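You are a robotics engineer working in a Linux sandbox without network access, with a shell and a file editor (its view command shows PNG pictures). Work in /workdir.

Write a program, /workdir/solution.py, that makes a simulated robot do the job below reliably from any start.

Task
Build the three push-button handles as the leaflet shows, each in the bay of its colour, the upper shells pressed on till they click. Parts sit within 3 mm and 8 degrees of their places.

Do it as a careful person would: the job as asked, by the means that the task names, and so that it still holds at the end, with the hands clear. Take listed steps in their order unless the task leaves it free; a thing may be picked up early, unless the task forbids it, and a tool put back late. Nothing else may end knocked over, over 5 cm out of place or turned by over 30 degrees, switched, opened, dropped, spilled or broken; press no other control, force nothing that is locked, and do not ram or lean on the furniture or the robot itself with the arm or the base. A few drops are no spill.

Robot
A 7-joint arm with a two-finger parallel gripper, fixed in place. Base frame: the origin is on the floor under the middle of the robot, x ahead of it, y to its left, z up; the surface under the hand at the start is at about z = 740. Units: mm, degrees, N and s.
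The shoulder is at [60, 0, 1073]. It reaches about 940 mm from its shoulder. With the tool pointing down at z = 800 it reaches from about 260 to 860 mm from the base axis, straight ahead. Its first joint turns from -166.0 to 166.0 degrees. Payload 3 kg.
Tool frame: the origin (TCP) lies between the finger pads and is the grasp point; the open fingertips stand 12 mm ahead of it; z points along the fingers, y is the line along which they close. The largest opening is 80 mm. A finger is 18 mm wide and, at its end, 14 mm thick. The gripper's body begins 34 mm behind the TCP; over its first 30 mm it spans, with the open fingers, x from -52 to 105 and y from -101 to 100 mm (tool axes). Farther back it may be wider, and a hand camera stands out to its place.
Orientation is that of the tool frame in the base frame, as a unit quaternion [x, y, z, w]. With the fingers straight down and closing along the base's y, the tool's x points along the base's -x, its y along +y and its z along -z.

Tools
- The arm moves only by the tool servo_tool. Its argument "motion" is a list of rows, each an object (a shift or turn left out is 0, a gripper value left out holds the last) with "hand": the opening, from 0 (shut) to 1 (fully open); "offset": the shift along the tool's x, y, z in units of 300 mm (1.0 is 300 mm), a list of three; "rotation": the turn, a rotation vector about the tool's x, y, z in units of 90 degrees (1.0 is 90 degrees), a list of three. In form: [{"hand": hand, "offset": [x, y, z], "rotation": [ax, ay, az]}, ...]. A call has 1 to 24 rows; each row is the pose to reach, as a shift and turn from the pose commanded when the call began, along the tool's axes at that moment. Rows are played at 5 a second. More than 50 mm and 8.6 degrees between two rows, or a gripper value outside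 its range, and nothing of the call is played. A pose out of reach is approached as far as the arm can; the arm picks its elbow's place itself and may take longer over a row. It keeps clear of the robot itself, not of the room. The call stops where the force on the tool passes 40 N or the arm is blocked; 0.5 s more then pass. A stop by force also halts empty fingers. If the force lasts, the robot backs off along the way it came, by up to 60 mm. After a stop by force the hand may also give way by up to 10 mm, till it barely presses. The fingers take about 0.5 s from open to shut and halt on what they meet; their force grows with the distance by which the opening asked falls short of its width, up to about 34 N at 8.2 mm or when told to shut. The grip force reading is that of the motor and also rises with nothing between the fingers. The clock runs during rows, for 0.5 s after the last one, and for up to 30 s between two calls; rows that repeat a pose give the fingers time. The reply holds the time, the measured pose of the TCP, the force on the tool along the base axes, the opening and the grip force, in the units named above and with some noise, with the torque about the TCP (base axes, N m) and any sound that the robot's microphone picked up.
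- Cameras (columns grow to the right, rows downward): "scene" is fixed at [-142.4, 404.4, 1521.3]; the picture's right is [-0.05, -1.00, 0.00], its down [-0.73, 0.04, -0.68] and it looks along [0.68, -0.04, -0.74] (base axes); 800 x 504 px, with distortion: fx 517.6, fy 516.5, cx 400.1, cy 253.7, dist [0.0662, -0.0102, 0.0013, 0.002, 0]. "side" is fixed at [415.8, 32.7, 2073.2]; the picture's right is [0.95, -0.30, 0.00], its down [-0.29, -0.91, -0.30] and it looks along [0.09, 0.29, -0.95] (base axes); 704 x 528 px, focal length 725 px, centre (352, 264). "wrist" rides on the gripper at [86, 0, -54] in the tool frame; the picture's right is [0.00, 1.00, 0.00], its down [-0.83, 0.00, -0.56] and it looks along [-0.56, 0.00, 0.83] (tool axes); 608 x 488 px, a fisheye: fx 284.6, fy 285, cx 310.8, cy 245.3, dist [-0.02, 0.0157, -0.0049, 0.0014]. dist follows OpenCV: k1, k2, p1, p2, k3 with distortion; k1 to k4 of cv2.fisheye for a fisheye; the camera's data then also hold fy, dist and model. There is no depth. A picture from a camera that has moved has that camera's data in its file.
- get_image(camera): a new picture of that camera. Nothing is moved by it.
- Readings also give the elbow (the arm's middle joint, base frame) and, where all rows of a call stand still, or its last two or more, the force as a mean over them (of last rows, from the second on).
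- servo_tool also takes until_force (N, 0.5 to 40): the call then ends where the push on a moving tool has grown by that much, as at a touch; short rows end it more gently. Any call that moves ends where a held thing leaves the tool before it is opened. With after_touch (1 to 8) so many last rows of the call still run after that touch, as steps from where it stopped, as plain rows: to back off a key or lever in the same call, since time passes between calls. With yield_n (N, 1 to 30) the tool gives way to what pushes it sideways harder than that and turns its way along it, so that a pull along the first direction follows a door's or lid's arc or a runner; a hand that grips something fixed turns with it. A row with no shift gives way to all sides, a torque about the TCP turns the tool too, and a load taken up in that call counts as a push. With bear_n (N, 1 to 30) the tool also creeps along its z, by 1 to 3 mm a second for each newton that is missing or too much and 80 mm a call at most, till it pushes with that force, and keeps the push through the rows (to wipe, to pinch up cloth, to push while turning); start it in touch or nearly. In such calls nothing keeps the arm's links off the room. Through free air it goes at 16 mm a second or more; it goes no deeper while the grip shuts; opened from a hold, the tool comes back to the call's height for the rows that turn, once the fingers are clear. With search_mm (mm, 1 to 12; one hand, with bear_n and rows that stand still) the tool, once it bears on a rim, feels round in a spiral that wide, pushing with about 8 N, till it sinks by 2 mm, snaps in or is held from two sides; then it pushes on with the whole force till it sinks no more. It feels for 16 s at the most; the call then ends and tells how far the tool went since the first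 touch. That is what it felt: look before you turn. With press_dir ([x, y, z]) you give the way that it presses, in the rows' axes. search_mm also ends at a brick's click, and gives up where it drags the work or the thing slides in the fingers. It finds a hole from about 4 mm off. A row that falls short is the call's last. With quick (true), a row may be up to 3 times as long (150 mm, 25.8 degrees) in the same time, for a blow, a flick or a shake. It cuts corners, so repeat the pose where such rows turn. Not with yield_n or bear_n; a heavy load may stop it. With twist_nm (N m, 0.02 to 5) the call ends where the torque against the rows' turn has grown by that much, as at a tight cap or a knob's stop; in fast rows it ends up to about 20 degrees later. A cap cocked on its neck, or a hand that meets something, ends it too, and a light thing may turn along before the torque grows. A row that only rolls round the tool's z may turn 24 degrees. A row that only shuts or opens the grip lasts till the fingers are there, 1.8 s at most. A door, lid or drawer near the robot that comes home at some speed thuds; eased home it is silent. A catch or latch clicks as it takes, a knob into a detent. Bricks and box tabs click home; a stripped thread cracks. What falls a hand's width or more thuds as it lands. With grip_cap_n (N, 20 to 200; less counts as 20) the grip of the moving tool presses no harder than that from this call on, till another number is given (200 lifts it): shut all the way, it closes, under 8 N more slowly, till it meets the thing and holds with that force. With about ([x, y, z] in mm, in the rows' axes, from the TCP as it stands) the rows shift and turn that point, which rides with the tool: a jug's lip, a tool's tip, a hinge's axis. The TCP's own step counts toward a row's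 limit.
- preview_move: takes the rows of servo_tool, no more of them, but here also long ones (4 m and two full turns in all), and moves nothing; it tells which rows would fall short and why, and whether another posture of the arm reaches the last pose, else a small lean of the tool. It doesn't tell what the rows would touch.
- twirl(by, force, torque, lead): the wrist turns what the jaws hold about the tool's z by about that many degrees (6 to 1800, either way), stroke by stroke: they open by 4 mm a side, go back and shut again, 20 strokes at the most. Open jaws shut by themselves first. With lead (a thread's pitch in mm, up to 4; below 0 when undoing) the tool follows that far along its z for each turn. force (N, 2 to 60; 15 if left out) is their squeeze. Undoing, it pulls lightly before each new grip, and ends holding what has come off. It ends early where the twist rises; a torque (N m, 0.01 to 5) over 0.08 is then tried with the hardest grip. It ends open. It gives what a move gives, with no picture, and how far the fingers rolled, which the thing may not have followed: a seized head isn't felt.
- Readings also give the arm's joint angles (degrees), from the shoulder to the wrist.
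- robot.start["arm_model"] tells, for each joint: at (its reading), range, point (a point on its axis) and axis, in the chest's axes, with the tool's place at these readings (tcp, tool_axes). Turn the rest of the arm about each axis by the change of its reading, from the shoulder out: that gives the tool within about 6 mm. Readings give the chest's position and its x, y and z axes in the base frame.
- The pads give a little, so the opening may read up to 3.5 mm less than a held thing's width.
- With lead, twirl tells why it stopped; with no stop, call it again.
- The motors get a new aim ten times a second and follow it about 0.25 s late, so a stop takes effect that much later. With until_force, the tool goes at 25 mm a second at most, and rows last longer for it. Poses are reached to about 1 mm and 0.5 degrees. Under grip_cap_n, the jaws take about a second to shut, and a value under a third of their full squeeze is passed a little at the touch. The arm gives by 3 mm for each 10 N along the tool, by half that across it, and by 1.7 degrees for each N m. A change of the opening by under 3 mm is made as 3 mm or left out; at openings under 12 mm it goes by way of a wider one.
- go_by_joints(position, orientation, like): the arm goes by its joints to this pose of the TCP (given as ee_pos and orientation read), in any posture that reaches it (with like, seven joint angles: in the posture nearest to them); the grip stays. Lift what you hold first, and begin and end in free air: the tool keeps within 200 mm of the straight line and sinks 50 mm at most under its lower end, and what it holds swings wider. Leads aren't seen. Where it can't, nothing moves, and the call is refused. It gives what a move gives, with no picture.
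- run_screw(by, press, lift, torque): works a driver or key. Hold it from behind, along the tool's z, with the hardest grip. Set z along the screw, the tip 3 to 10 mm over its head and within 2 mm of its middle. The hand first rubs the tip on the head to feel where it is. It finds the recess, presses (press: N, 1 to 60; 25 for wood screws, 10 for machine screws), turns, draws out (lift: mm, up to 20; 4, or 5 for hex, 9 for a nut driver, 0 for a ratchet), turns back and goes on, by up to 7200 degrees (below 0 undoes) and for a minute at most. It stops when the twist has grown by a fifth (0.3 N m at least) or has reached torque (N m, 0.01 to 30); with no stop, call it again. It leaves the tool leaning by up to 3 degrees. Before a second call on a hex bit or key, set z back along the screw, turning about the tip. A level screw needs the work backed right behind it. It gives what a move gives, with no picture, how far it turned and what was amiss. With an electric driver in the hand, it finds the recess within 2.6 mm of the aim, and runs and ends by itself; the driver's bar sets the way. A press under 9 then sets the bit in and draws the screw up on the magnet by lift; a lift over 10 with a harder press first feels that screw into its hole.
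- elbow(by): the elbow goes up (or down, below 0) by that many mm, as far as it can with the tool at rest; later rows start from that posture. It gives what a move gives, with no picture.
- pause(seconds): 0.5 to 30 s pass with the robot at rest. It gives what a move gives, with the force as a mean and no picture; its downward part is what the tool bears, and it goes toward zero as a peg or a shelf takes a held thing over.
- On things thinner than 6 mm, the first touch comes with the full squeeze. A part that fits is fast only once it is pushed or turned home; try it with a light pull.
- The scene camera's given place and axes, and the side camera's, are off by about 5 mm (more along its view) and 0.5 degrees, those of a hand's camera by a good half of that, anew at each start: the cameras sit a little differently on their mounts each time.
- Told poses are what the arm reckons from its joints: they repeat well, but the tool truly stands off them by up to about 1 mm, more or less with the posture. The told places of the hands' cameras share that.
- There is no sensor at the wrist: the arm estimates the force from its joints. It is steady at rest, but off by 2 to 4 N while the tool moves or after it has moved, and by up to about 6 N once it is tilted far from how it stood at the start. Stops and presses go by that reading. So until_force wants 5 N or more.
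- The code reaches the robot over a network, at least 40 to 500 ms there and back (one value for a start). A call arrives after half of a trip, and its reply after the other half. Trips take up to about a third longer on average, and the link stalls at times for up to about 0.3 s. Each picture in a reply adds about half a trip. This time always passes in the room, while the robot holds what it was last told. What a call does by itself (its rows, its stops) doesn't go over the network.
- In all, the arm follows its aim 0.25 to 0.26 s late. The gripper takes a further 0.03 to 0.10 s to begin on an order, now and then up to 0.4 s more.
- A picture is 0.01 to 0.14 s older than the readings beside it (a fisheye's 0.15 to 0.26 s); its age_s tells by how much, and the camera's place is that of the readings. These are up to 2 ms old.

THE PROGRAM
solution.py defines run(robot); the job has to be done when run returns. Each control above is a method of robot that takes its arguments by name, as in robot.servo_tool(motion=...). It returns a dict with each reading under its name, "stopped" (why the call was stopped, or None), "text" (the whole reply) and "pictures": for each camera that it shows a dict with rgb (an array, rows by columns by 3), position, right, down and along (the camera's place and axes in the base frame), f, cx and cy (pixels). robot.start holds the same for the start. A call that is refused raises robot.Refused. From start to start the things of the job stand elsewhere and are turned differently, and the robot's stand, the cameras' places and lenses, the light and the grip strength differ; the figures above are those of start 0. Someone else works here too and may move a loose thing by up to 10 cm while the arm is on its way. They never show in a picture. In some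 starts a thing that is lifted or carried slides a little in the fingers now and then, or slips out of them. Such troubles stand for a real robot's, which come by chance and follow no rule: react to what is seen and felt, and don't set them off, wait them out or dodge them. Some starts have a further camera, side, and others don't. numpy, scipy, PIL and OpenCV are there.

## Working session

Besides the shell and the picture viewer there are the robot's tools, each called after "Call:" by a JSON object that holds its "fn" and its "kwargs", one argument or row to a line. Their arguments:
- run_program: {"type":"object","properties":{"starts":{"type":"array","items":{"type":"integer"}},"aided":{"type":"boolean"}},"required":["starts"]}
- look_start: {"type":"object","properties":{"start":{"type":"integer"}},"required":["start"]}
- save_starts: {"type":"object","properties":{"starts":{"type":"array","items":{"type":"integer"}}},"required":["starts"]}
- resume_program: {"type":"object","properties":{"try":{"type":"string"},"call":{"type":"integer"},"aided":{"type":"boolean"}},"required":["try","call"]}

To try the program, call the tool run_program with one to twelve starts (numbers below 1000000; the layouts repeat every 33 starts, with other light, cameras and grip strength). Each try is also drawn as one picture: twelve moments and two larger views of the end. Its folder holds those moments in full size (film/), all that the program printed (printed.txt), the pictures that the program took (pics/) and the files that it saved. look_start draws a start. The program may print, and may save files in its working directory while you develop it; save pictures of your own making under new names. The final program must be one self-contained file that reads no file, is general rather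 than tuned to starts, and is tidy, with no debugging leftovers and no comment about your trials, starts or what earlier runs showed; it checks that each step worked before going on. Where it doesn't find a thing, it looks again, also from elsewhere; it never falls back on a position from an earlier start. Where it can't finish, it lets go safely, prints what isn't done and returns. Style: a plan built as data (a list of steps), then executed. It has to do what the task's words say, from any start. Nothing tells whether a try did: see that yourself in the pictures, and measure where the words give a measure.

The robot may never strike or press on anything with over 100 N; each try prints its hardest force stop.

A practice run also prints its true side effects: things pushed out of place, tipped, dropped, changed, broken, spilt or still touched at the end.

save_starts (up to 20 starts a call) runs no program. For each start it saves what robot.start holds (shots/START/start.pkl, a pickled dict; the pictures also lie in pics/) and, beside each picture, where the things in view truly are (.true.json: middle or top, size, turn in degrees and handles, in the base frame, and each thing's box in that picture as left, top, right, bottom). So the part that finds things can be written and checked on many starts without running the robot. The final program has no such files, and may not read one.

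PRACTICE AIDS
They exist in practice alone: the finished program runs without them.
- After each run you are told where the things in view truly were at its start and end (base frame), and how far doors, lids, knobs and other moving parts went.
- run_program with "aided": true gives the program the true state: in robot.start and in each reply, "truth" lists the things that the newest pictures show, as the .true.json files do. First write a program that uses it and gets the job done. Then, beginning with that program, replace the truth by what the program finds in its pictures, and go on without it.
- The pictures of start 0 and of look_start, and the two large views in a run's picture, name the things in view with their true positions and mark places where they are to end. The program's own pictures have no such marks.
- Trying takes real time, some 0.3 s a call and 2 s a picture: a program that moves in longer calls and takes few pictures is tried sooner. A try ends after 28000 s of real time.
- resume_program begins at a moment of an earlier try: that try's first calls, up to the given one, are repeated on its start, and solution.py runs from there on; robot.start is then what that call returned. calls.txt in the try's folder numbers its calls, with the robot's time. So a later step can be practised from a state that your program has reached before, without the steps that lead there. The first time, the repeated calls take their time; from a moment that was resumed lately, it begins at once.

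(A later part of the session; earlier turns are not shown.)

Call:
{"fn": "run_program", "kwargs": {
  "starts": [1020,1021,1022,1023,1024,1025,1026,1027,1028,1029]
}}

```text
start 1020: the program ran to its end; ended at 901 s after 592 calls; force stops 0; side effects: none; picture: runs/024_start1020/film.png
truly, at the start (base frame, mm): red lower shell middle [639.0, 155.0, 756.0], turned -89.0 degrees; metal shaft socket middle [513.0, -203.0, 748.0], turned 157.0 degrees; white catch middle [689.0, -179.0, 758.0], turned 151.0 degrees; black push button middle [727.0, 80.0, 750.0], turned -152.0 degrees; yellow lower shell middle [567.0, 26.0, 753.0], turned -25.0 degrees; metal shaft socket middle [776.0, -274.0, 748.0], turned 8.0 degrees; white catch middle [741.0, 23.0, 749.0], turned 132.0 degrees; black push button middle [645.0, -133.0, 750.0], turned -105.0 degrees; teal lower shell middle [810.0, 248.0, 747.0], turned -175.0 degrees; metal shaft socket middle [644.0, -77.0, 760.0], turned -60.0 degrees; white catch middle [691.0, -396.0, 749.0], turned -179.0 degrees; black push button middle [750.0, -337.0, 750.0], turned -137.0 degrees; red upper shell middle [757.0, -52.0, 749.0], turned -16.0 degrees; yellow upper shell middle [472.0, -34.0, 749.0], turned -160.0 degrees; teal upper shell middle [478.0, 98.0, 749.0], turned -169.0 degrees; button board middle [650.0, -240.0, 749.0], turned -90.0 degrees
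truly, at the end (base frame, mm): red lower shell middle [644.0, 37.0, 755.0], turned -90.0 degrees; metal shaft socket middle [619.0, -25.0, 763.0], turned -90.0 degrees; white catch middle [649.0, 37.0, 760.0], turned -90.0 degrees; black push button middle [652.0, 37.0, 772.0], turned -151.0 degrees; yellow lower shell middle [644.0, -25.0, 755.0], turned -90.0 degrees; metal shaft socket middle [620.0, 38.0, 763.0], turned -89.0 degrees; white catch middle [649.0, -26.0, 760.0], turned -90.0 degrees; black push button middle [652.0, -26.0, 772.0], turned -101.0 degrees; teal lower shell middle [644.0, -87.0, 755.0], turned -90.0 degrees; metal shaft socket middle [620.0, -87.0, 763.0], turned -90.0 degrees; white catch middle [650.0, -88.0, 760.0], turned -90.0 degrees; black push button middle [653.0, -88.0, 772.0], turned -89.0 degrees; red upper shell middle [640.0, 37.0, 769.0], turned -91.0 degrees; yellow upper shell middle [640.0, -25.0, 769.0], turned -90.0 degrees; teal upper shell middle [640.0, -87.0, 769.0], turned -90.0 degrees; button board middle [650.0, -240.0, 749.0], turned -90.0 degrees
the red handle is done
the yellow handle is done
the teal handle is done

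start 1021: the program ran to its end; ended at 946 s after 688 calls; force stops 0; side effects: none; picture: runs/024_start1021/film.png
truly, at the start (base frame, mm): red lower shell middle [483.0, -163.0, 747.0], turned -153.0 degrees; metal shaft socket middle [627.0, -145.0, 756.0], turned 63.0 degrees; white catch middle [634.0, -200.0, 755.0], turned 33.0 degrees; black push button middle [707.0, -43.0, 750.0], turned -85.0 degrees; yellow lower shell middle [690.0, 133.0, 756.0], turned -117.0 degrees; metal shaft socket middle [787.0, -271.0, 748.0], turned 153.0 degrees; white catch middle [788.0, -185.0, 749.0], turned 5.0 degrees; black push button middle [516.0, -387.0, 750.0], turned 180.0 degrees; teal lower shell middle [515.0, -57.0, 747.0], turned -118.0 degrees; metal shaft socket middle [692.0, -196.0, 748.0], turned 177.0 degrees; white catch middle [415.0, -243.0, 749.0], turned -154.0 degrees; black push button middle [690.0, -397.0, 750.0], turned 50.0 degrees; red upper shell middle [708.0, 213.0, 758.0], turned 104.0 degrees; yellow upper shell middle [501.0, 88.0, 758.0], turned 141.0 degrees; teal upper shell middle [779.0, -31.0, 749.0], turned 21.0 degrees
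truly, at the end (base frame, mm): red lower shell middle [644.0, -12.0, 755.0], turned -90.0 degrees; metal shaft socket middle [620.0, -137.0, 763.0], turned -91.0 degrees; white catch middle [650.0, -12.0, 760.0], turned -90.0 degrees; black push button middle [653.0, -12.0, 772.0], turned -84.0 degrees; yellow lower shell middle [644.0, -75.0, 755.0], turned -90.0 degrees; metal shaft socket middle [619.0, -75.0, 763.0], turned -88.0 degrees; white catch middle [650.0, -137.0, 760.0], turned -90.0 degrees; black push button middle [652.0, -137.0, 772.0], turned -134.0 degrees; teal lower shell middle [644.0, -137.0, 755.0], turned -90.0 degrees; metal shaft socket middle [620.0, -12.0, 763.0], turned -178.0 degrees; white catch middle [650.0, -75.0, 760.0], turned -90.0 degrees; black push button middle [652.0, -75.0, 772.0], turned 100.0 degrees; red upper shell middle [640.0, -12.0, 769.0], turned -90.0 degrees; yellow upper shell middle [640.0, -75.0, 769.0], turned -90.0 degrees; teal upper shell middle [640.0, -137.0, 769.0], turned -90.0 degrees; button board middle [650.0, -290.0, 749.0], turned -90.0 degrees
fit the button in the teal bay: the part would not go in
the red handle is done
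the yellow handle is done
the teal handle is done

start 1022: the program ran to its end; ended at 1126 s after 650 calls; force stops 1, the hardest at 40 N; side effects: none; picture: runs/024_start1022/film.png
truly, at the start (base frame, mm): red lower shell middle [675.0, 171.0, 756.0], turned 166.0 degrees; metal shaft socket middle [608.0, -327.0, 752.0], turned 16.0 degrees; white catch middle [501.0, -47.0, 749.0], turned -97.0 degrees; black push button middle [809.0, -102.0, 750.0], turned 115.0 degrees; yellow lower shell middle [563.0, 154.0, 756.0], turned -101.0 degrees; metal shaft socket middle [706.0, 29.0, 753.0], turned 58.0 degrees; white catch middle [875.0, -291.0, 749.0], turned -41.0 degrees; black push button middle [756.0, -25.0, 750.0], turned -90.0 degrees; teal lower shell middle [577.0, 221.0, 756.0], turned -102.0 degrees; metal shaft socket middle [670.0, -289.0, 757.0], turned -44.0 degrees; white catch middle [724.0, -69.0, 749.0], turned -104.0 degrees; black push button middle [715.0, -382.0, 750.0], turned -173.0 degrees; red upper shell middle [752.0, 279.0, 753.0], turned 80.0 degrees; yellow upper shell middle [458.0, 60.0, 749.0], turned 72.0 degrees; teal upper shell middle [785.0, 25.0, 749.0], turned -90.0 degrees; button board middle [647.0, -239.0, 749.0], turned -105.0 degrees
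truly, at the end (base frame, mm): red lower shell middle [644.0, 37.0, 755.0], turned -90.0 degrees; metal shaft socket middle [620.0, -87.0, 763.0], turned -90.0 degrees; black push button middle [653.0, -25.0, 772.0], turned 130.0 degrees; yellow lower shell middle [644.0, -25.0, 755.0], turned -90.0 degrees; metal shaft socket middle [622.0, -24.0, 764.0], turned -90.0 degrees; white catch middle [650.0, -87.0, 760.0], turned -90.0 degrees; black push button middle [652.0, 36.0, 772.0], turned -85.0 degrees; teal lower shell middle [644.0, -87.0, 755.0], turned -90.0 degrees; metal shaft socket middle [619.0, 36.0, 763.0], turned -90.0 degrees; white catch middle [650.0, -25.0, 761.0], turned -90.0 degrees; black push button middle [652.0, -87.0, 772.0], turned -83.0 degrees; red upper shell middle [640.0, 37.0, 769.0], turned -89.0 degrees; yellow upper shell middle [640.0, -25.0, 769.0], turned -91.0 degrees; teal upper shell middle [640.0, -87.0, 769.0], turned -90.0 degrees; button board middle [647.0, -239.0, 749.0], turned -105.0 degrees; handle leaflet middle [934.0, -25.0, 873.0], turned -90.0 degrees
put on and press the yellow upper shell: the part is not where it was expected
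the red handle is done
the yellow handle is done
the teal handle is done

start 1023: the program ran to its end; ended at 1070 s after 729 calls; force stops 1, the hardest at 40 N; side effects: none; picture: runs/024_start1023/film.png
truly, at the start (base frame, mm): red lower shell middle [454.0, 350.0, 747.0], turned 175.0 degrees; metal shaft socket middle [473.0, 581.0, 754.0], turned -99.0 degrees; white catch middle [550.0, 578.0, 749.0], turned 93.0 degrees; black push button middle [569.0, 248.0, 750.0], turned -113.0 degrees; yellow lower shell middle [350.0, 384.0, 747.0], turned 137.0 degrees; metal shaft socket middle [630.0, 174.0, 748.0], turned 5.0 degrees; white catch middle [782.0, 217.0, 749.0], turned 107.0 degrees; black push button middle [697.0, 489.0, 750.0], turned 101.0 degrees; teal lower shell middle [264.0, 642.0, 756.0], turned 118.0 degrees; metal shaft socket middle [801.0, 366.0, 748.0], turned -150.0 degrees; white catch middle [634.0, 504.0, 749.0], turned 52.0 degrees; black push button middle [498.0, 478.0, 758.0], turned -4.0 degrees; red upper shell middle [385.0, 631.0, 758.0], turned -137.0 degrees; yellow upper shell middle [216.0, 477.0, 749.0], turned -131.0 degrees; teal upper shell middle [520.0, 652.0, 753.0], turned 133.0 degrees; button board middle [665.0, 325.0, 749.0], turned -45.0 degrees
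truly, at the end (base frame, mm): red lower shell middle [464.0, 517.0, 755.0], turned -45.0 degrees; metal shaft socket middle [536.0, 412.0, 763.0], turned -43.0 degrees; white catch middle [512.0, 477.0, 760.0], turned -44.0 degrees; black push button middle [558.0, 435.0, 772.0], turned -101.0 degrees; yellow lower shell middle [508.0, 473.0, 755.0], turned -45.0 degrees; metal shaft socket middle [448.0, 500.0, 763.0], turned -47.0 degrees; white catch middle [556.0, 433.0, 760.0], turned -45.0 degrees; black push button middle [514.0, 479.0, 772.0], turned 120.0 degrees; teal lower shell middle [552.0, 429.0, 755.0], turned -45.0 degrees; metal shaft socket middle [492.0, 456.0, 763.0], turned -46.0 degrees; white catch middle [469.0, 521.0, 760.0], turned -45.0 degrees; black push button middle [471.0, 523.0, 772.0], turned -146.0 degrees; red upper shell middle [462.0, 514.0, 769.0], turned -45.0 degrees; yellow upper shell middle [506.0, 470.0, 769.0], turned -45.0 degrees; teal upper shell middle [550.0, 426.0, 769.0], turned -44.0 degrees; button board middle [665.0, 325.0, 749.0], turned -45.0 degrees
fit the button in the teal bay: the part is not to be seen
the red handle is done
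the yellow handle is done
the teal handle is done

start 1024: the program ran to its end; ended at 1077 s after 678 calls; force stops 0; side effects: none; picture: runs/024_start1024/film.png
truly, at the start (base frame, mm): red lower shell middle [335.0, 661.0, 755.0], turned -16.0 degrees; metal shaft socket middle [618.0, 435.0, 760.0], turned 116.0 degrees; white catch middle [582.0, 334.0, 757.0], turned 119.0 degrees; black push button middle [749.0, 132.0, 750.0], turned 56.0 degrees; yellow lower shell middle [448.0, 349.0, 747.0], turned 6.0 degrees; metal shaft socket middle [620.0, 199.0, 757.0], turned 116.0 degrees; white catch middle [660.0, 519.0, 749.0], turned 76.0 degrees; black push button middle [709.0, 162.0, 750.0], turned 76.0 degrees; teal lower shell middle [468.0, 236.0, 747.0], turned -43.0 degrees; metal shaft socket middle [768.0, 412.0, 748.0], turned -133.0 degrees; white catch middle [577.0, 386.0, 757.0], turned -75.0 degrees; black push button middle [554.0, 440.0, 758.0], turned 96.0 degrees; red upper shell middle [203.0, 535.0, 749.0], turned -46.0 degrees; yellow upper shell middle [588.0, 535.0, 749.0], turned 128.0 degrees; teal upper shell middle [317.0, 498.0, 758.0], turned -20.0 degrees; shell board middle [338.0, 532.0, 744.0], turned -22.0 degrees
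truly, at the end (base frame, mm): red lower shell middle [500.0, 481.0, 755.0], turned -45.0 degrees; metal shaft socket middle [527.0, 420.0, 763.0], turned -46.0 degrees; white catch middle [592.0, 398.0, 760.0], turned -45.0 degrees; black push button middle [550.0, 444.0, 772.0], turned 149.0 degrees; yellow lower shell middle [544.0, 437.0, 755.0], turned -45.0 degrees; metal shaft socket middle [571.0, 377.0, 763.0], turned -45.0 degrees; white catch middle [504.0, 485.0, 760.0], turned -45.0 degrees; black push button middle [594.0, 400.0, 772.0], turned 68.0 degrees; teal lower shell middle [588.0, 394.0, 755.0], turned -45.0 degrees; metal shaft socket middle [483.0, 464.0, 763.0], turned -46.0 degrees; white catch middle [548.0, 442.0, 760.0], turned -45.0 degrees; black push button middle [506.0, 487.0, 772.0], turned -64.0 degrees; red upper shell middle [498.0, 479.0, 769.0], turned -45.0 degrees; yellow upper shell middle [541.0, 435.0, 769.0], turned -45.0 degrees; teal upper shell middle [585.0, 391.0, 769.0], turned -45.0 degrees; button board middle [685.0, 270.0, 749.0], turned -43.0 degrees
fit the button in the yellow bay: the part is not where it was expected
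the red handle is done
the yellow handle is done
the teal handle is done

start 1025: the program ran to its end; ended at 1110 s after 710 calls; force stops 0; side effects: none; picture: runs/024_start1025/film.png
truly, at the start (base frame, mm): red lower shell middle [551.0, 639.0, 753.0], turned 36.0 degrees; metal shaft socket middle [712.0, 476.0, 748.0], turned 118.0 degrees; white catch middle [503.0, 132.0, 749.0], turned 116.0 degrees; black push button middle [814.0, 192.0, 750.0], turned 45.0 degrees; yellow lower shell middle [297.0, 583.0, 756.0], turned 114.0 degrees; metal shaft socket middle [851.0, 251.0, 748.0], turned -59.0 degrees; white catch middle [679.0, 345.0, 758.0], turned 77.0 degrees; black push button middle [615.0, 353.0, 748.0], turned -141.0 degrees; teal lower shell middle [493.0, 579.0, 756.0], turned 71.0 degrees; metal shaft socket middle [767.0, 137.0, 748.0], turned -148.0 degrees; white catch middle [671.0, 209.0, 758.0], turned 148.0 degrees; black push button middle [824.0, 369.0, 750.0], turned 127.0 degrees; red upper shell middle [496.0, 296.0, 749.0], turned -164.0 degrees; yellow upper shell middle [640.0, 520.0, 749.0], turned -97.0 degrees; teal upper shell middle [262.0, 455.0, 749.0], turned -38.0 degrees; silver top cap middle [226.0, 672.0, 763.0], turned -45.0 degrees
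truly, at the end (base frame, mm): red lower shell middle [500.0, 481.0, 755.0], turned -45.0 degrees; metal shaft socket middle [484.0, 464.0, 763.0], turned -46.0 degrees; white catch middle [548.0, 442.0, 760.0], turned -45.0 degrees; black push button middle [594.0, 399.0, 772.0], turned 139.0 degrees; yellow lower shell middle [544.0, 437.0, 755.0], turned -45.0 degrees; metal shaft socket middle [571.0, 376.0, 763.0], turned -46.0 degrees; white catch middle [504.0, 485.0, 760.0], turned -45.0 degrees; black push button middle [506.0, 487.0, 772.0], turned 61.0 degrees; teal lower shell middle [588.0, 394.0, 755.0], turned -45.0 degrees; metal shaft socket middle [526.0, 420.0, 763.0], turned -45.0 degrees; white catch middle [592.0, 397.0, 760.0], turned -45.0 degrees; black push button middle [550.0, 444.0, 772.0], turned 140.0 degrees; red upper shell middle [498.0, 479.0, 769.0], turned -45.0 degrees; yellow upper shell middle [542.0, 435.0, 769.0], turned -45.0 degrees; teal upper shell middle [585.0, 391.0, 769.0], turned -45.0 degrees; button board middle [708.0, 273.0, 749.0], turned -45.0 degrees
fit the lower in the red bay: the part slipped out of the fingers
the red handle is done
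the yellow handle is done
the teal handle is done

start 1026: the program ran to its end; ended at 1052 s after 652 calls; force stops 0; side effects: none; picture: runs/024_start1026/film.png
truly, at the start (base frame, mm): red lower shell middle [474.0, 282.0, 747.0], turned -20.0 degrees; metal shaft socket middle [837.0, 344.0, 748.0], turned 142.0 degrees; white catch middle [800.0, 183.0, 758.0], turned 143.0 degrees; black push button middle [789.0, 250.0, 759.0], turned 99.0 degrees; yellow lower shell middle [451.0, 650.0, 753.0], turned -40.0 degrees; metal shaft socket middle [748.0, 195.0, 757.0], turned -77.0 degrees; white catch middle [755.0, 66.0, 748.0], turned 53.0 degrees; black push button middle [660.0, 238.0, 750.0], turned -69.0 degrees; teal lower shell middle [599.0, 583.0, 747.0], turned 59.0 degrees; metal shaft socket middle [912.0, 236.0, 748.0], turned -142.0 degrees; white catch middle [564.0, 305.0, 749.0], turned 102.0 degrees; black push button middle [568.0, 238.0, 750.0], turned 112.0 degrees; red upper shell middle [339.0, 422.0, 755.0], turned -46.0 degrees; yellow upper shell middle [471.0, 553.0, 758.0], turned -36.0 degrees; teal upper shell middle [700.0, 421.0, 749.0], turned -141.0 degrees
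truly, at the end (base frame, mm): red lower shell middle [535.0, 446.0, 755.0], turned -45.0 degrees; metal shaft socket middle [562.0, 385.0, 763.0], turned -45.0 degrees; white catch middle [583.0, 407.0, 760.0], turned -45.0 degrees; black push button middle [629.0, 364.0, 772.0], turned 146.0 degrees; yellow lower shell middle [579.0, 402.0, 755.0], turned -45.0 degrees; metal shaft socket middle [519.0, 429.0, 763.0], turned -46.0 degrees; white catch middle [627.0, 362.0, 760.0], turned -45.0 degrees; black push button middle [586.0, 408.0, 772.0], turned -49.0 degrees; teal lower shell middle [623.0, 358.0, 755.0], turned -45.0 degrees; metal shaft socket middle [607.0, 341.0, 763.0], turned -46.0 degrees; white catch middle [540.0, 450.0, 760.0], turned -45.0 degrees; black push button middle [541.0, 452.0, 772.0], turned -56.0 degrees; red upper shell middle [533.0, 444.0, 769.0], turned -45.0 degrees; yellow upper shell middle [577.0, 400.0, 769.0], turned -45.0 degrees; teal upper shell middle [621.0, 356.0, 769.0], turned -45.0 degrees; button board middle [760.0, 211.0, 749.0], turned -43.0 degrees
the red handle is done
the yellow handle is done
the teal handle is done

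start 1027: the program ran to its end; ended at 949 s after 663 calls; force stops 0; side effects: none; picture: runs/024_start1027/film.png
truly, at the start (base frame, mm): red lower shell middle [514.0, 38.0, 753.0], turned 71.0 degrees; metal shaft socket middle [526.0, -417.0, 748.0], turned 154.0 degrees; white catch middle [717.0, -166.0, 751.0], turned -63.0 degrees; black push button middle [614.0, -126.0, 758.0], turned 165.0 degrees; yellow lower shell middle [601.0, 99.0, 756.0], turned -18.0 degrees; metal shaft socket middle [572.0, -251.0, 753.0], turned -29.0 degrees; white catch middle [656.0, -187.0, 757.0], turned 164.0 degrees; black push button middle [554.0, -484.0, 750.0], turned -143.0 degrees; teal lower shell middle [682.0, 7.0, 756.0], turned -21.0 degrees; metal shaft socket middle [574.0, -433.0, 748.0], turned -81.0 degrees; white catch middle [749.0, -226.0, 749.0], turned 173.0 degrees; black push button middle [648.0, -271.0, 759.0], turned 174.0 degrees; red upper shell middle [786.0, -151.0, 749.0], turned 9.0 degrees; yellow upper shell middle [495.0, -146.0, 749.0], turned -159.0 degrees; teal upper shell middle [468.0, 154.0, 749.0], turned -131.0 degrees
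truly, at the end (base frame, mm): red lower shell middle [644.0, -63.0, 755.0], turned -90.0 degrees; metal shaft socket middle [620.0, -188.0, 763.0], turned -89.0 degrees; white catch middle [650.0, -188.0, 760.0], turned -90.0 degrees; black push button middle [653.0, -62.0, 772.0], turned 2.0 degrees; yellow lower shell middle [644.0, -125.0, 755.0], turned -90.0 degrees; metal shaft socket middle [620.0, -63.0, 763.0], turned -91.0 degrees; white catch middle [650.0, -63.0, 760.0], turned -90.0 degrees; black push button middle [652.0, -188.0, 772.0], turned -56.0 degrees; teal lower shell middle [644.0, -187.0, 755.0], turned -90.0 degrees; metal shaft socket middle [620.0, -125.0, 763.0], turned -89.0 degrees; white catch middle [650.0, -126.0, 760.0], turned -90.0 degrees; black push button middle [652.0, -125.0, 772.0], turned 174.0 degrees; red upper shell middle [640.0, -63.0, 769.0], turned -90.0 degrees; yellow upper shell middle [640.0, -125.0, 769.0], turned -90.0 degrees; teal upper shell middle [640.0, -187.0, 769.0], turned -90.0 degrees; button board middle [658.0, -345.0, 749.0], turned -94.0 degrees
fit the catch in the yellow bay: the part is not where it was expected
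the red handle is done
the yellow handle is done
the teal handle is done

start 1028: the program ran to its end; ended at 873 s after 645 calls; force stops 0; side effects: none; picture: runs/024_start1028/film.png
truly, at the start (base frame, mm): red lower shell middle [644.0, 263.0, 756.0], turned 86.0 degrees; metal shaft socket middle [722.0, -330.0, 748.0], turned -127.0 degrees; white catch middle [717.0, -65.0, 749.0], turned -116.0 degrees; black push button middle [546.0, -340.0, 750.0], turned 37.0 degrees; yellow lower shell middle [697.0, 105.0, 756.0], turned 177.0 degrees; metal shaft socket middle [484.0, -217.0, 748.0], turned -4.0 degrees; white catch middle [657.0, 5.0, 757.0], turned 107.0 degrees; black push button middle [543.0, -132.0, 750.0], turned -122.0 degrees; teal lower shell middle [430.0, 172.0, 747.0], turned 57.0 degrees; metal shaft socket middle [654.0, -392.0, 748.0], turned -174.0 degrees; white catch middle [554.0, -249.0, 758.0], turned -113.0 degrees; black push button middle [807.0, -235.0, 750.0], turned 168.0 degrees; red upper shell middle [778.0, 37.0, 749.0], turned 102.0 degrees; yellow upper shell middle [574.0, 49.0, 753.0], turned -12.0 degrees; teal upper shell middle [750.0, 262.0, 753.0], turned -137.0 degrees
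truly, at the end (base frame, mm): red lower shell middle [644.0, 37.0, 755.0], turned -90.0 degrees; metal shaft socket middle [620.0, 37.0, 763.0], turned -176.0 degrees; white catch middle [650.0, 37.0, 760.0], turned -90.0 degrees; black push button middle [652.0, -87.0, 772.0], turned 82.0 degrees; yellow lower shell middle [644.0, -25.0, 755.0], turned -90.0 degrees; metal shaft socket middle [620.0, -26.0, 763.0], turned -91.0 degrees; white catch middle [649.0, -25.0, 760.0], turned -90.0 degrees; black push button middle [652.0, -25.0, 772.0], turned -124.0 degrees; teal lower shell middle [644.0, -87.0, 755.0], turned -90.0 degrees; metal shaft socket middle [619.0, -87.0, 763.0], turned -90.0 degrees; white catch middle [649.0, -87.0, 760.0], turned -90.0 degrees; black push button middle [652.0, 37.0, 772.0], turned 123.0 degrees; red upper shell middle [640.0, 37.0, 769.0], turned -90.0 degrees; yellow upper shell middle [640.0, -25.0, 769.0], turned -90.0 degrees; teal upper shell middle [640.0, -87.0, 769.0], turned -90.0 degrees; button board middle [606.0, -231.0, 749.0], turned -94.0 degrees
fit the catch in the teal bay: the part is not where it was expected
the red handle is done
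the yellow handle is done
the teal handle is done

start 1029: the program ran to its end; ended at 1208 s after 661 calls; force stops 0; side effects: none; picture: runs/024_start1029/film.png
truly, at the start (base frame, mm): red lower shell middle [611.0, 90.0, 756.0], turned 84.0 degrees; metal shaft socket middle [734.0, -14.0, 748.0], turned -135.0 degrees; white catch middle [772.0, -329.0, 749.0], turned -9.0 degrees; black push button middle [622.0, -68.0, 758.0], turned -89.0 degrees; yellow lower shell middle [615.0, 222.0, 756.0], turned 126.0 degrees; metal shaft socket middle [740.0, -107.0, 748.0], turned 95.0 degrees; white catch middle [624.0, -21.0, 757.0], turned -101.0 degrees; black push button middle [586.0, -189.0, 750.0], turned 8.0 degrees; teal lower shell middle [498.0, 179.0, 753.0], turned 126.0 degrees; metal shaft socket middle [583.0, -376.0, 757.0], turned 171.0 degrees; white catch middle [643.0, -146.0, 757.0], turned -53.0 degrees; black push button middle [652.0, -310.0, 759.0], turned 61.0 degrees; red upper shell middle [705.0, 121.0, 758.0], turned 6.0 degrees; yellow upper shell middle [509.0, -95.0, 749.0], turned -74.0 degrees; teal upper shell middle [881.0, 127.0, 749.0], turned 171.0 degrees; shell board middle [626.0, 143.0, 744.0], turned -89.0 degrees
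truly, at the end (base frame, mm): red lower shell middle [644.0, -13.0, 755.0], turned -90.0 degrees; metal shaft socket middle [620.0, -75.0, 763.0], turned -89.0 degrees; white catch middle [649.0, -14.0, 760.0], turned -90.0 degrees; black push button middle [652.0, -75.0, 772.0], turned -96.0 degrees; yellow lower shell middle [644.0, -75.0, 755.0], turned -90.0 degrees; metal shaft socket middle [619.0, -13.0, 763.0], turned -90.0 degrees; white catch middle [650.0, -75.0, 760.0], turned -90.0 degrees; black push button middle [653.0, -14.0, 772.0], turned 6.0 degrees; teal lower shell middle [644.0, -137.0, 755.0], turned -90.0 degrees; metal shaft socket middle [620.0, -137.0, 763.0], turned -90.0 degrees; white catch middle [650.0, -137.0, 760.0], turned -90.0 degrees; black push button middle [653.0, -137.0, 772.0], turned 67.0 degrees; red upper shell middle [640.0, -13.0, 769.0], turned -90.0 degrees; yellow upper shell middle [640.0, -75.0, 769.0], turned -90.0 degrees; teal upper shell middle [640.0, -137.0, 769.0], turned -90.0 degrees; button board middle [605.0, -331.0, 749.0], turned -84.0 degrees
the red handle is done
the yellow handle is done
the teal handle is done
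```

View /workdir/runs/024_start1022/film.png

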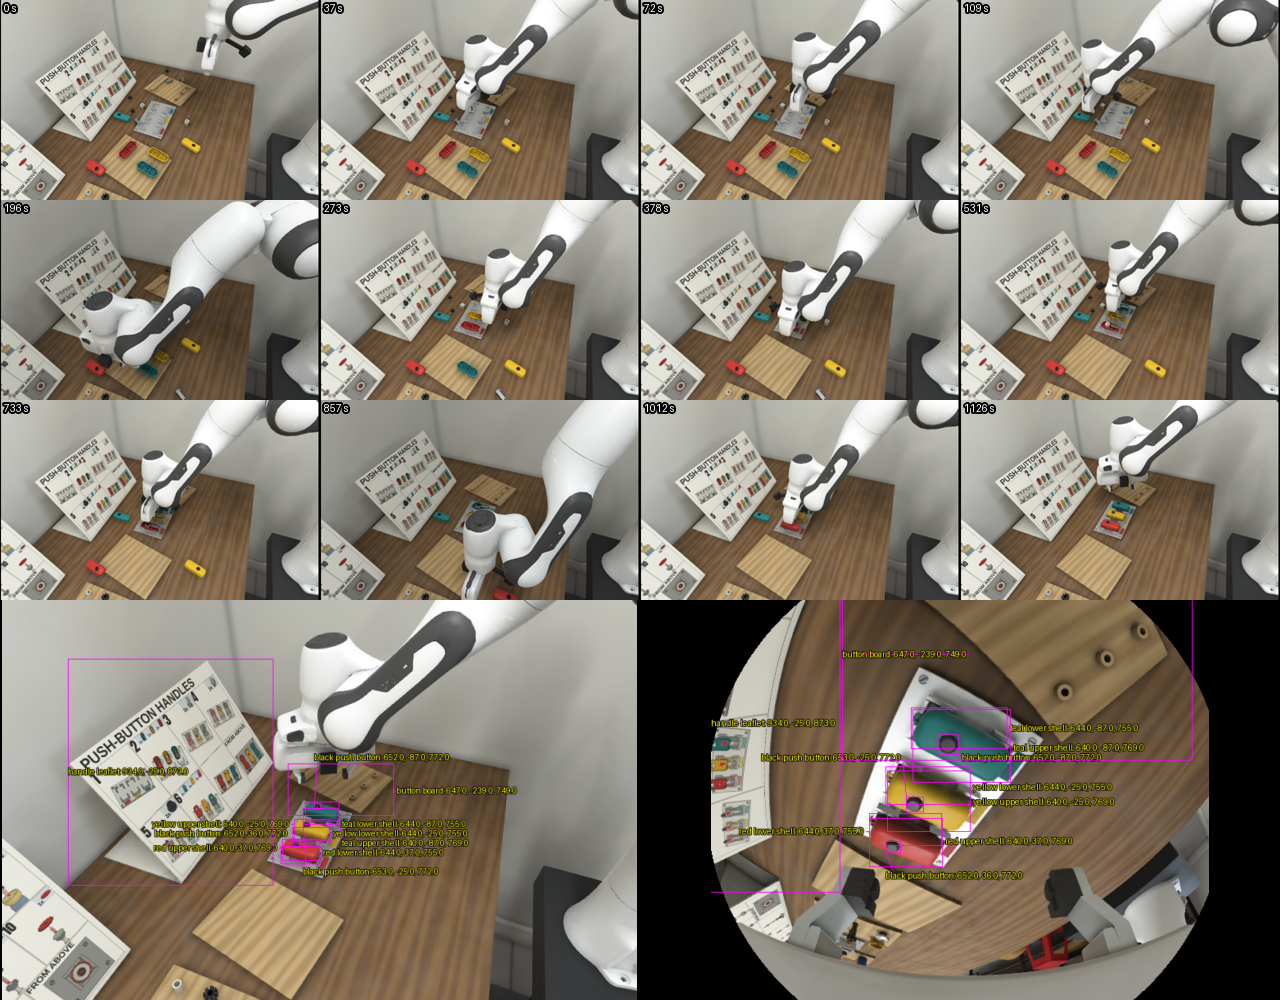

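```bash
cd /workdir && cat src/d_parts.py src/d_models.py; ls runs/024_start1022; grep -n -i "stop\|click\|thud" runs/024_start1022/calls.txt | head -30; head -c 1500 runs/024_start1022/calls.txt
```

```text
# ---------------------------------------------------------------- what is known of each kind of part


class Kind:
    """A kind of part.

    seat: its place in the bay; rests: the ways it can lie, upright first;
    coats: its colours in the order of painting, as (name, convex patch, the direction it shows from or None);
    seems: how much higher than it is its bevels and its shadow make it look on a top.
    """

    def __init__(self, name, shape, seat, rests, coats, seems=0.0):
        self.name, self.shape, self.seat, self.coats, self.seems = name, shape, shift(*seat), coats, seems
        self.is_shell, self.is_round = name in ("lower", "upper"), name == "button"
        self.rests = [shift(0, 0, -apply(R, shape.corners)[:, 2].min()) @ R for R in rests]
        step = 3.5 if self.is_shell else 2.0
        points, normals = skin(shape.pieces, step)
        outside = shape.distance(points + 0.3 * normals) > 0
        self.skin, self.normals, self.patch = points[outside], normals[outside], step ** 2
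        self.paint = np.full(len(self.skin), coats[0][0], object)
        for paint, patch, _ in coats:
            self.paint[((self.skin > patch.min(0) - 0.1) & (self.skin < patch.max(0) + 0.1)).all(1)] = paint


def kinds():
    flat = np.eye(4)
    shell_rests = [flat, turn(X, 180), turn(X, 90), turn(X, -90)]
    lower, metal, white, black, upper = lower_shell(), socket(), catch(), button(), upper_shell()
    body, nose = white.pieces
    return [
        Kind("lower", lower, (0, 0, 0), shell_rests, [("own", p, None) for p in lower.pieces]),
        Kind("socket", metal, (-21, 0, 15), [turn(Y, 5.9), turn(Y, 90), turn(Y, -90)],
             [("metal", p, None) for p in metal.pieces], -1.4),
        Kind("catch", white, (12, 0, 3), [flat, turn(X, 90), turn(X, -90), turn(Y, 90), turn(X, 180)],
             [("brass", nose, None), ("white", body, None), ("brass", np.minimum(nose, (-8.3, 9, 19)), -X)], 0.8),
        Kind("button", black, (12, 0, 14), [flat, turn(Y, 47), turn(Y, 107), turn(Y, 180)],
             [("dark", p, None) for p in black.pieces]),
        Kind("upper", upper, (0, 0, 15), shell_rests,
             [("own", p, None) for p in upper.pieces] + [("hole", ring(7, 15, 12), Z)])]


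KINDS = {kind.name: kind for kind in kinds()}
SHELLS = [KINDS["lower"], KINDS["upper"]]
INNARDS = [KINDS["socket"], KINDS["catch"], KINDS["button"]]


class Part:
    """One part on the bench; bay is set once it has been put in; tried: the tool poses at which it has been gripped."""

    def __init__(self, kind, colour, T):
        self.kind, self.colour, self.pose, self.bay, self.tried = kind, colour, T, None, []

    @property
    def middle(self):
        return apply(self.pose, self.kind.shape.middle)

    @property
    def pieces(self):
        return self.kind.shape.placed(self.pose)
# ---------------------------------------------------------------- the kit
# Each part's frame is that of the finished handle: x away from the colour label, z up.

COLOURS = ("red", "yellow", "teal")
BAY_Y = {"red": 62.0, "yellow": 0.0, "teal": -62.0}
TABLE_LEVEL, PLATE = 740.0, 8.0


def rectangle(xs, ys, z):
    return loop(np.array([(xs[0], ys[0], z), (xs[1], ys[0], z), (xs[1], ys[1], z), (xs[0], ys[1], z)], float))


def shell_body(height):
    """A shell's outside with its round back at z = 0."""
    insets = [(7.7 - 7.7 * math.sin(a), 9 - 9 * math.cos(a)) for a in np.radians((0, 25, 47, 68, 90))]
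    return np.vstack([rounded(39 - d, 17 - d, 11 - d, z) for d, z in insets + [(0, height)]])


def shell_walls(z0, z1):
    return ([box((-32, 32), (14.2 * s, 16.8 * s), (z0, z1)) for s in (1, -1)]
            + [box((36.2, 38.8), (-11, 11), (z0, z1))]
            + [box((-38.8, -36.2), (6.5 * s, 11 * s), (z0, z1)) for s in (1, -1)])


def inner_rim(z):
    return [(a, b) for a, b in loop(rounded(36, 14, 8, z)) if a[0] + b[0] > -71.9]


def in_notch(points):
    return (points[:, 0] < -38) & (np.abs(points[:, 1]) < 6.3)


def lower_shell():
    ribs = [((x + d, 7.2 * s, 12), (x + d, 13.5 * s, 12)) for x in (-28.5, -8.5) for d in (-1.1, 1.1) for s in (1, -1)]
    ribs += [((x + d, -6, 9.2), (x + d, 6, 9.2)) for x in (-29, -9, -37.5) for d in (-1.5, 1.5)]
    ribs += [((-38.9, 6.3 * s, 15), (-36, 6.3 * s, 15)) for s in (1, -1)]
    pocket = [((23.5, -11, 11.6), (23.5, 11, 11.6)), ((21.4, -8, 12.4), (21.4, 8, 12.4))]
    for s in (1, -1):
        pocket += [((4, y * s, z), (20, y * s, z)) for y, z in ((9.4, 12.4), (11.5, 11.5))]
        pocket += [((x, 4.5 * s, z), (x, 11 * s, z)) for x, z in ((0.5, 11.5), (2.6, 12.2))]
    eye = np.vstack([ring(4.5, z, 41.5, 12) for z in (6, 10)])
    return Shape([shell_body(15), eye], [(inner_rim(15) + ribs + pocket, Z)], step=2,
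                 skip=lambda p: in_notch(p) & (p[:, 2] > 9),
                 screens=shell_walls(8, 14.9) + [shell_body(9) * (0.99, 0.98, 0.97) + (0, 0, 0.1)])


def upper_shell():
    body = shell_body(15) * (1, 1, -1) + (0, 0, 15)
    lip = np.vstack([rounded(35, 13.5, 8, z, 3) for z in (-3, 1)])
    notch = [((-39, -6.3, 6.3), (-39, 6.3, 6.3))] + [((-39, 6.3 * s, 0), (-39, 6.3 * s, 6.3)) for s in (1, -1)]
    hole = [(a, b, n, unit(((12, 0, 0) - (a + b) / 2) * (1, 1, 0)))
            for z, n in ((15.1, Z), (12.2, -Z)) for a, b in loop(ring(7.25, z, 12))]
    return Shape([body, lip], [(notch, -X), (inner_rim(0), -Z)], hole, step=2,
                 skip=lambda p: (in_notch(p) & (p[:, 2] < 6)) | (p[:, 2] < -0.1),
                 screens=[box((-34, 34), (-13, 13), (1, 8))])


def socket():
    return Shape([box((-18, 18), (-6, 6), (-6, 6)), box((-14, -11), (-9, 9), (-9, 9))])


def catch():
    mouth = rectangle((-4.2, 4.2), (-4.2, 4.2), 19)
    foot = rectangle((-3.2, 3.2), (-3.2, 3.2), 0)
    return Shape([box((-8, 8), (-8, 8), (0, 19)), box((-13.4, -7), (-2.8, 2.8), (0, 11.7))], [(mouth, Z), (foot, -Z)])


def button():
    return Shape([np.vstack([ring(r, z) for r, z in rings]) for rings in (
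        ((2, 0), (2.8, 1), (2.8, 9)), ((9.5, 8), (9.5, 10.5)), ((7, 9), (7, 18.5), (5.5, 20)))])


def jig(walls=True):
    pieces, labels = [box((-62, 62), (-100, 100), (-PLATE, 0))], []
    wall = ((0, 0), (0, 8), (1.2, 10.2), (4, 10.2), (4, 0))
    for y in BAY_Y.values():
        labels += rectangle((-58.5, -46.5), (y - 16, y + 16), 0.3)
        pieces.append([(-39.5 - d, y + w, z) for d, z in wall for w in (-18, 18)])
        for s in (1, -1):
            pieces += [[(e * x, y + s * (17.5 + d), z) for d, z in wall for x in (17.7, 42.5)] for e in (1, -1)]
            pieces.append([(39.5 + d, y + s * w, z) for d, z in wall for w in (6, 18)])
    return Shape(pieces if walls else pieces[:1], [(labels, Z)], step=2.5, skip=lambda p: p[:, 2] < -1)


def board(half_width, fittings=()):
    slab = box((-110, 110), (-half_width, half_width), (0, 9))
    return Shape([slab, *fittings], step=4, skip=lambda p: p[:, 2] < 1)


CUPS = [np.vstack([ring(7, z, -70, 12) for z in (8, 19)]) + (0, y, 0) for y in (-52, 0, 52)]
BOARDS = (board(85), board(80, CUPS + [box((56, 79), (-70, 70), (8, 19))]))
JIG, BARE_JIG = jig(), jig(walls=False)
LEAFLET = Shape([apply(shift(0, 0, 5) @ turn(Y, 30), box((0, 1), (-210, 210), (0, 297)))], step=6)
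TIP = 12.3  # how far the finger tips stand ahead of the TCP


def tent(half_width):
    """The room that a leaflet takes with its stand: the corners of its two ends, seen from the middle of its foot."""
    return np.array([[(-5, y, 0), (152, y, 272), (215, y, 0)] for y in (-half_width, half_width)], float)


def fingers(gap, tip=TIP):
    """The convex pieces of both fingers in the tool frame."""
    h = gap / 2
    pieces = [box((-9, 9), (h, h + 14), (-6.5, tip)),
              np.vstack([box((-9, 9), (h + 7, h + 14), (-6.5,)), box((-10, 10), (h + 12, h + 26), (-23,))]),
              box((-10, 10), (h + 12, h + 26), (-34, -23))]
    return pieces + [p * (1, -1, 1) for p in pieces]
calls.txt
film
film.png
pics
printed.txt
solution.py
1 3.7 s go_by_joints
2 5.1 s pause
3 5.5 s get_image
4 9.8 s go_by_joints
5 11.1 s pause
6 11.5 s get_image
7 14.2 s go_by_joints
8 15.6 s pause
9 15.9 s get_image
10 20.1 s go_by_joints
11 21.4 s pause
12 21.8 s get_image
13 25.6 s go_by_joints
14 27.0 s pause
15 27.4 s get_image
16 30.0 s go_by_joints
17 31.4 s pause
18 31.8 s get_image
19 35.6 s go_by_joints
20 37.0 s pause
21 37.3 s get_image
22 43.9 s go_by_joints
23 45.3 s pause
24 45.6 s get_image
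25 47.5 s go_by_joints
26 48.8 s pause
27 49.2 s get_image
28 51.5 s go_by_joints
29 52.8 s pause
30 53.2 s get_image
31 55.6 s go_by_joints
32 56.9 s pause
33 57.3 s get_image
34 59.0 s go_by_joints
35 60.4 s pause
36 60.8 s get_image
37 63.1 s go_by_joints
38 64.4 s pause
39 64.8 s get_image
40 66.5 s go_by_joints
41 67.9 s pause
42 68.5 s get_image
43 70.4 s go_by_joints
44 71.8 s pause
45 72.1 s get_image
46 74.0 s go_by_joints
47 75.4 s pause
48 75.8 s get_image
49 77.5 s go_by_joints
50 78.9 s pause
51 79.3 s get_image
52 81.7 s go_by_joints
53 83.1 s pause
54 83.5 s get_image
55 85.9 s go_by_joints
56 87.3 s pause
57 87.7 s get_image
58 89.4 s go_by_joints
59 90.8 s pause
60 91.2 s get_image
61 92.9 s go_by_joints
62 94.2 s pause
63 94.6 s get_image
64 96.4 s go_by_joints
65 97.7 s pause
66 98.1 s get_image
67 103.3 s go_by_joints
68 104.7 s pause
69 105.0 s get_image
70 107.5 s go_by_joints
71 108.8 s pause
72 109.2 s get_image
73 111.6 s go_by_joints
74 113.0 s pause
75 113.4 s get_image
76 144.6 s servo_tool
77 146.
```

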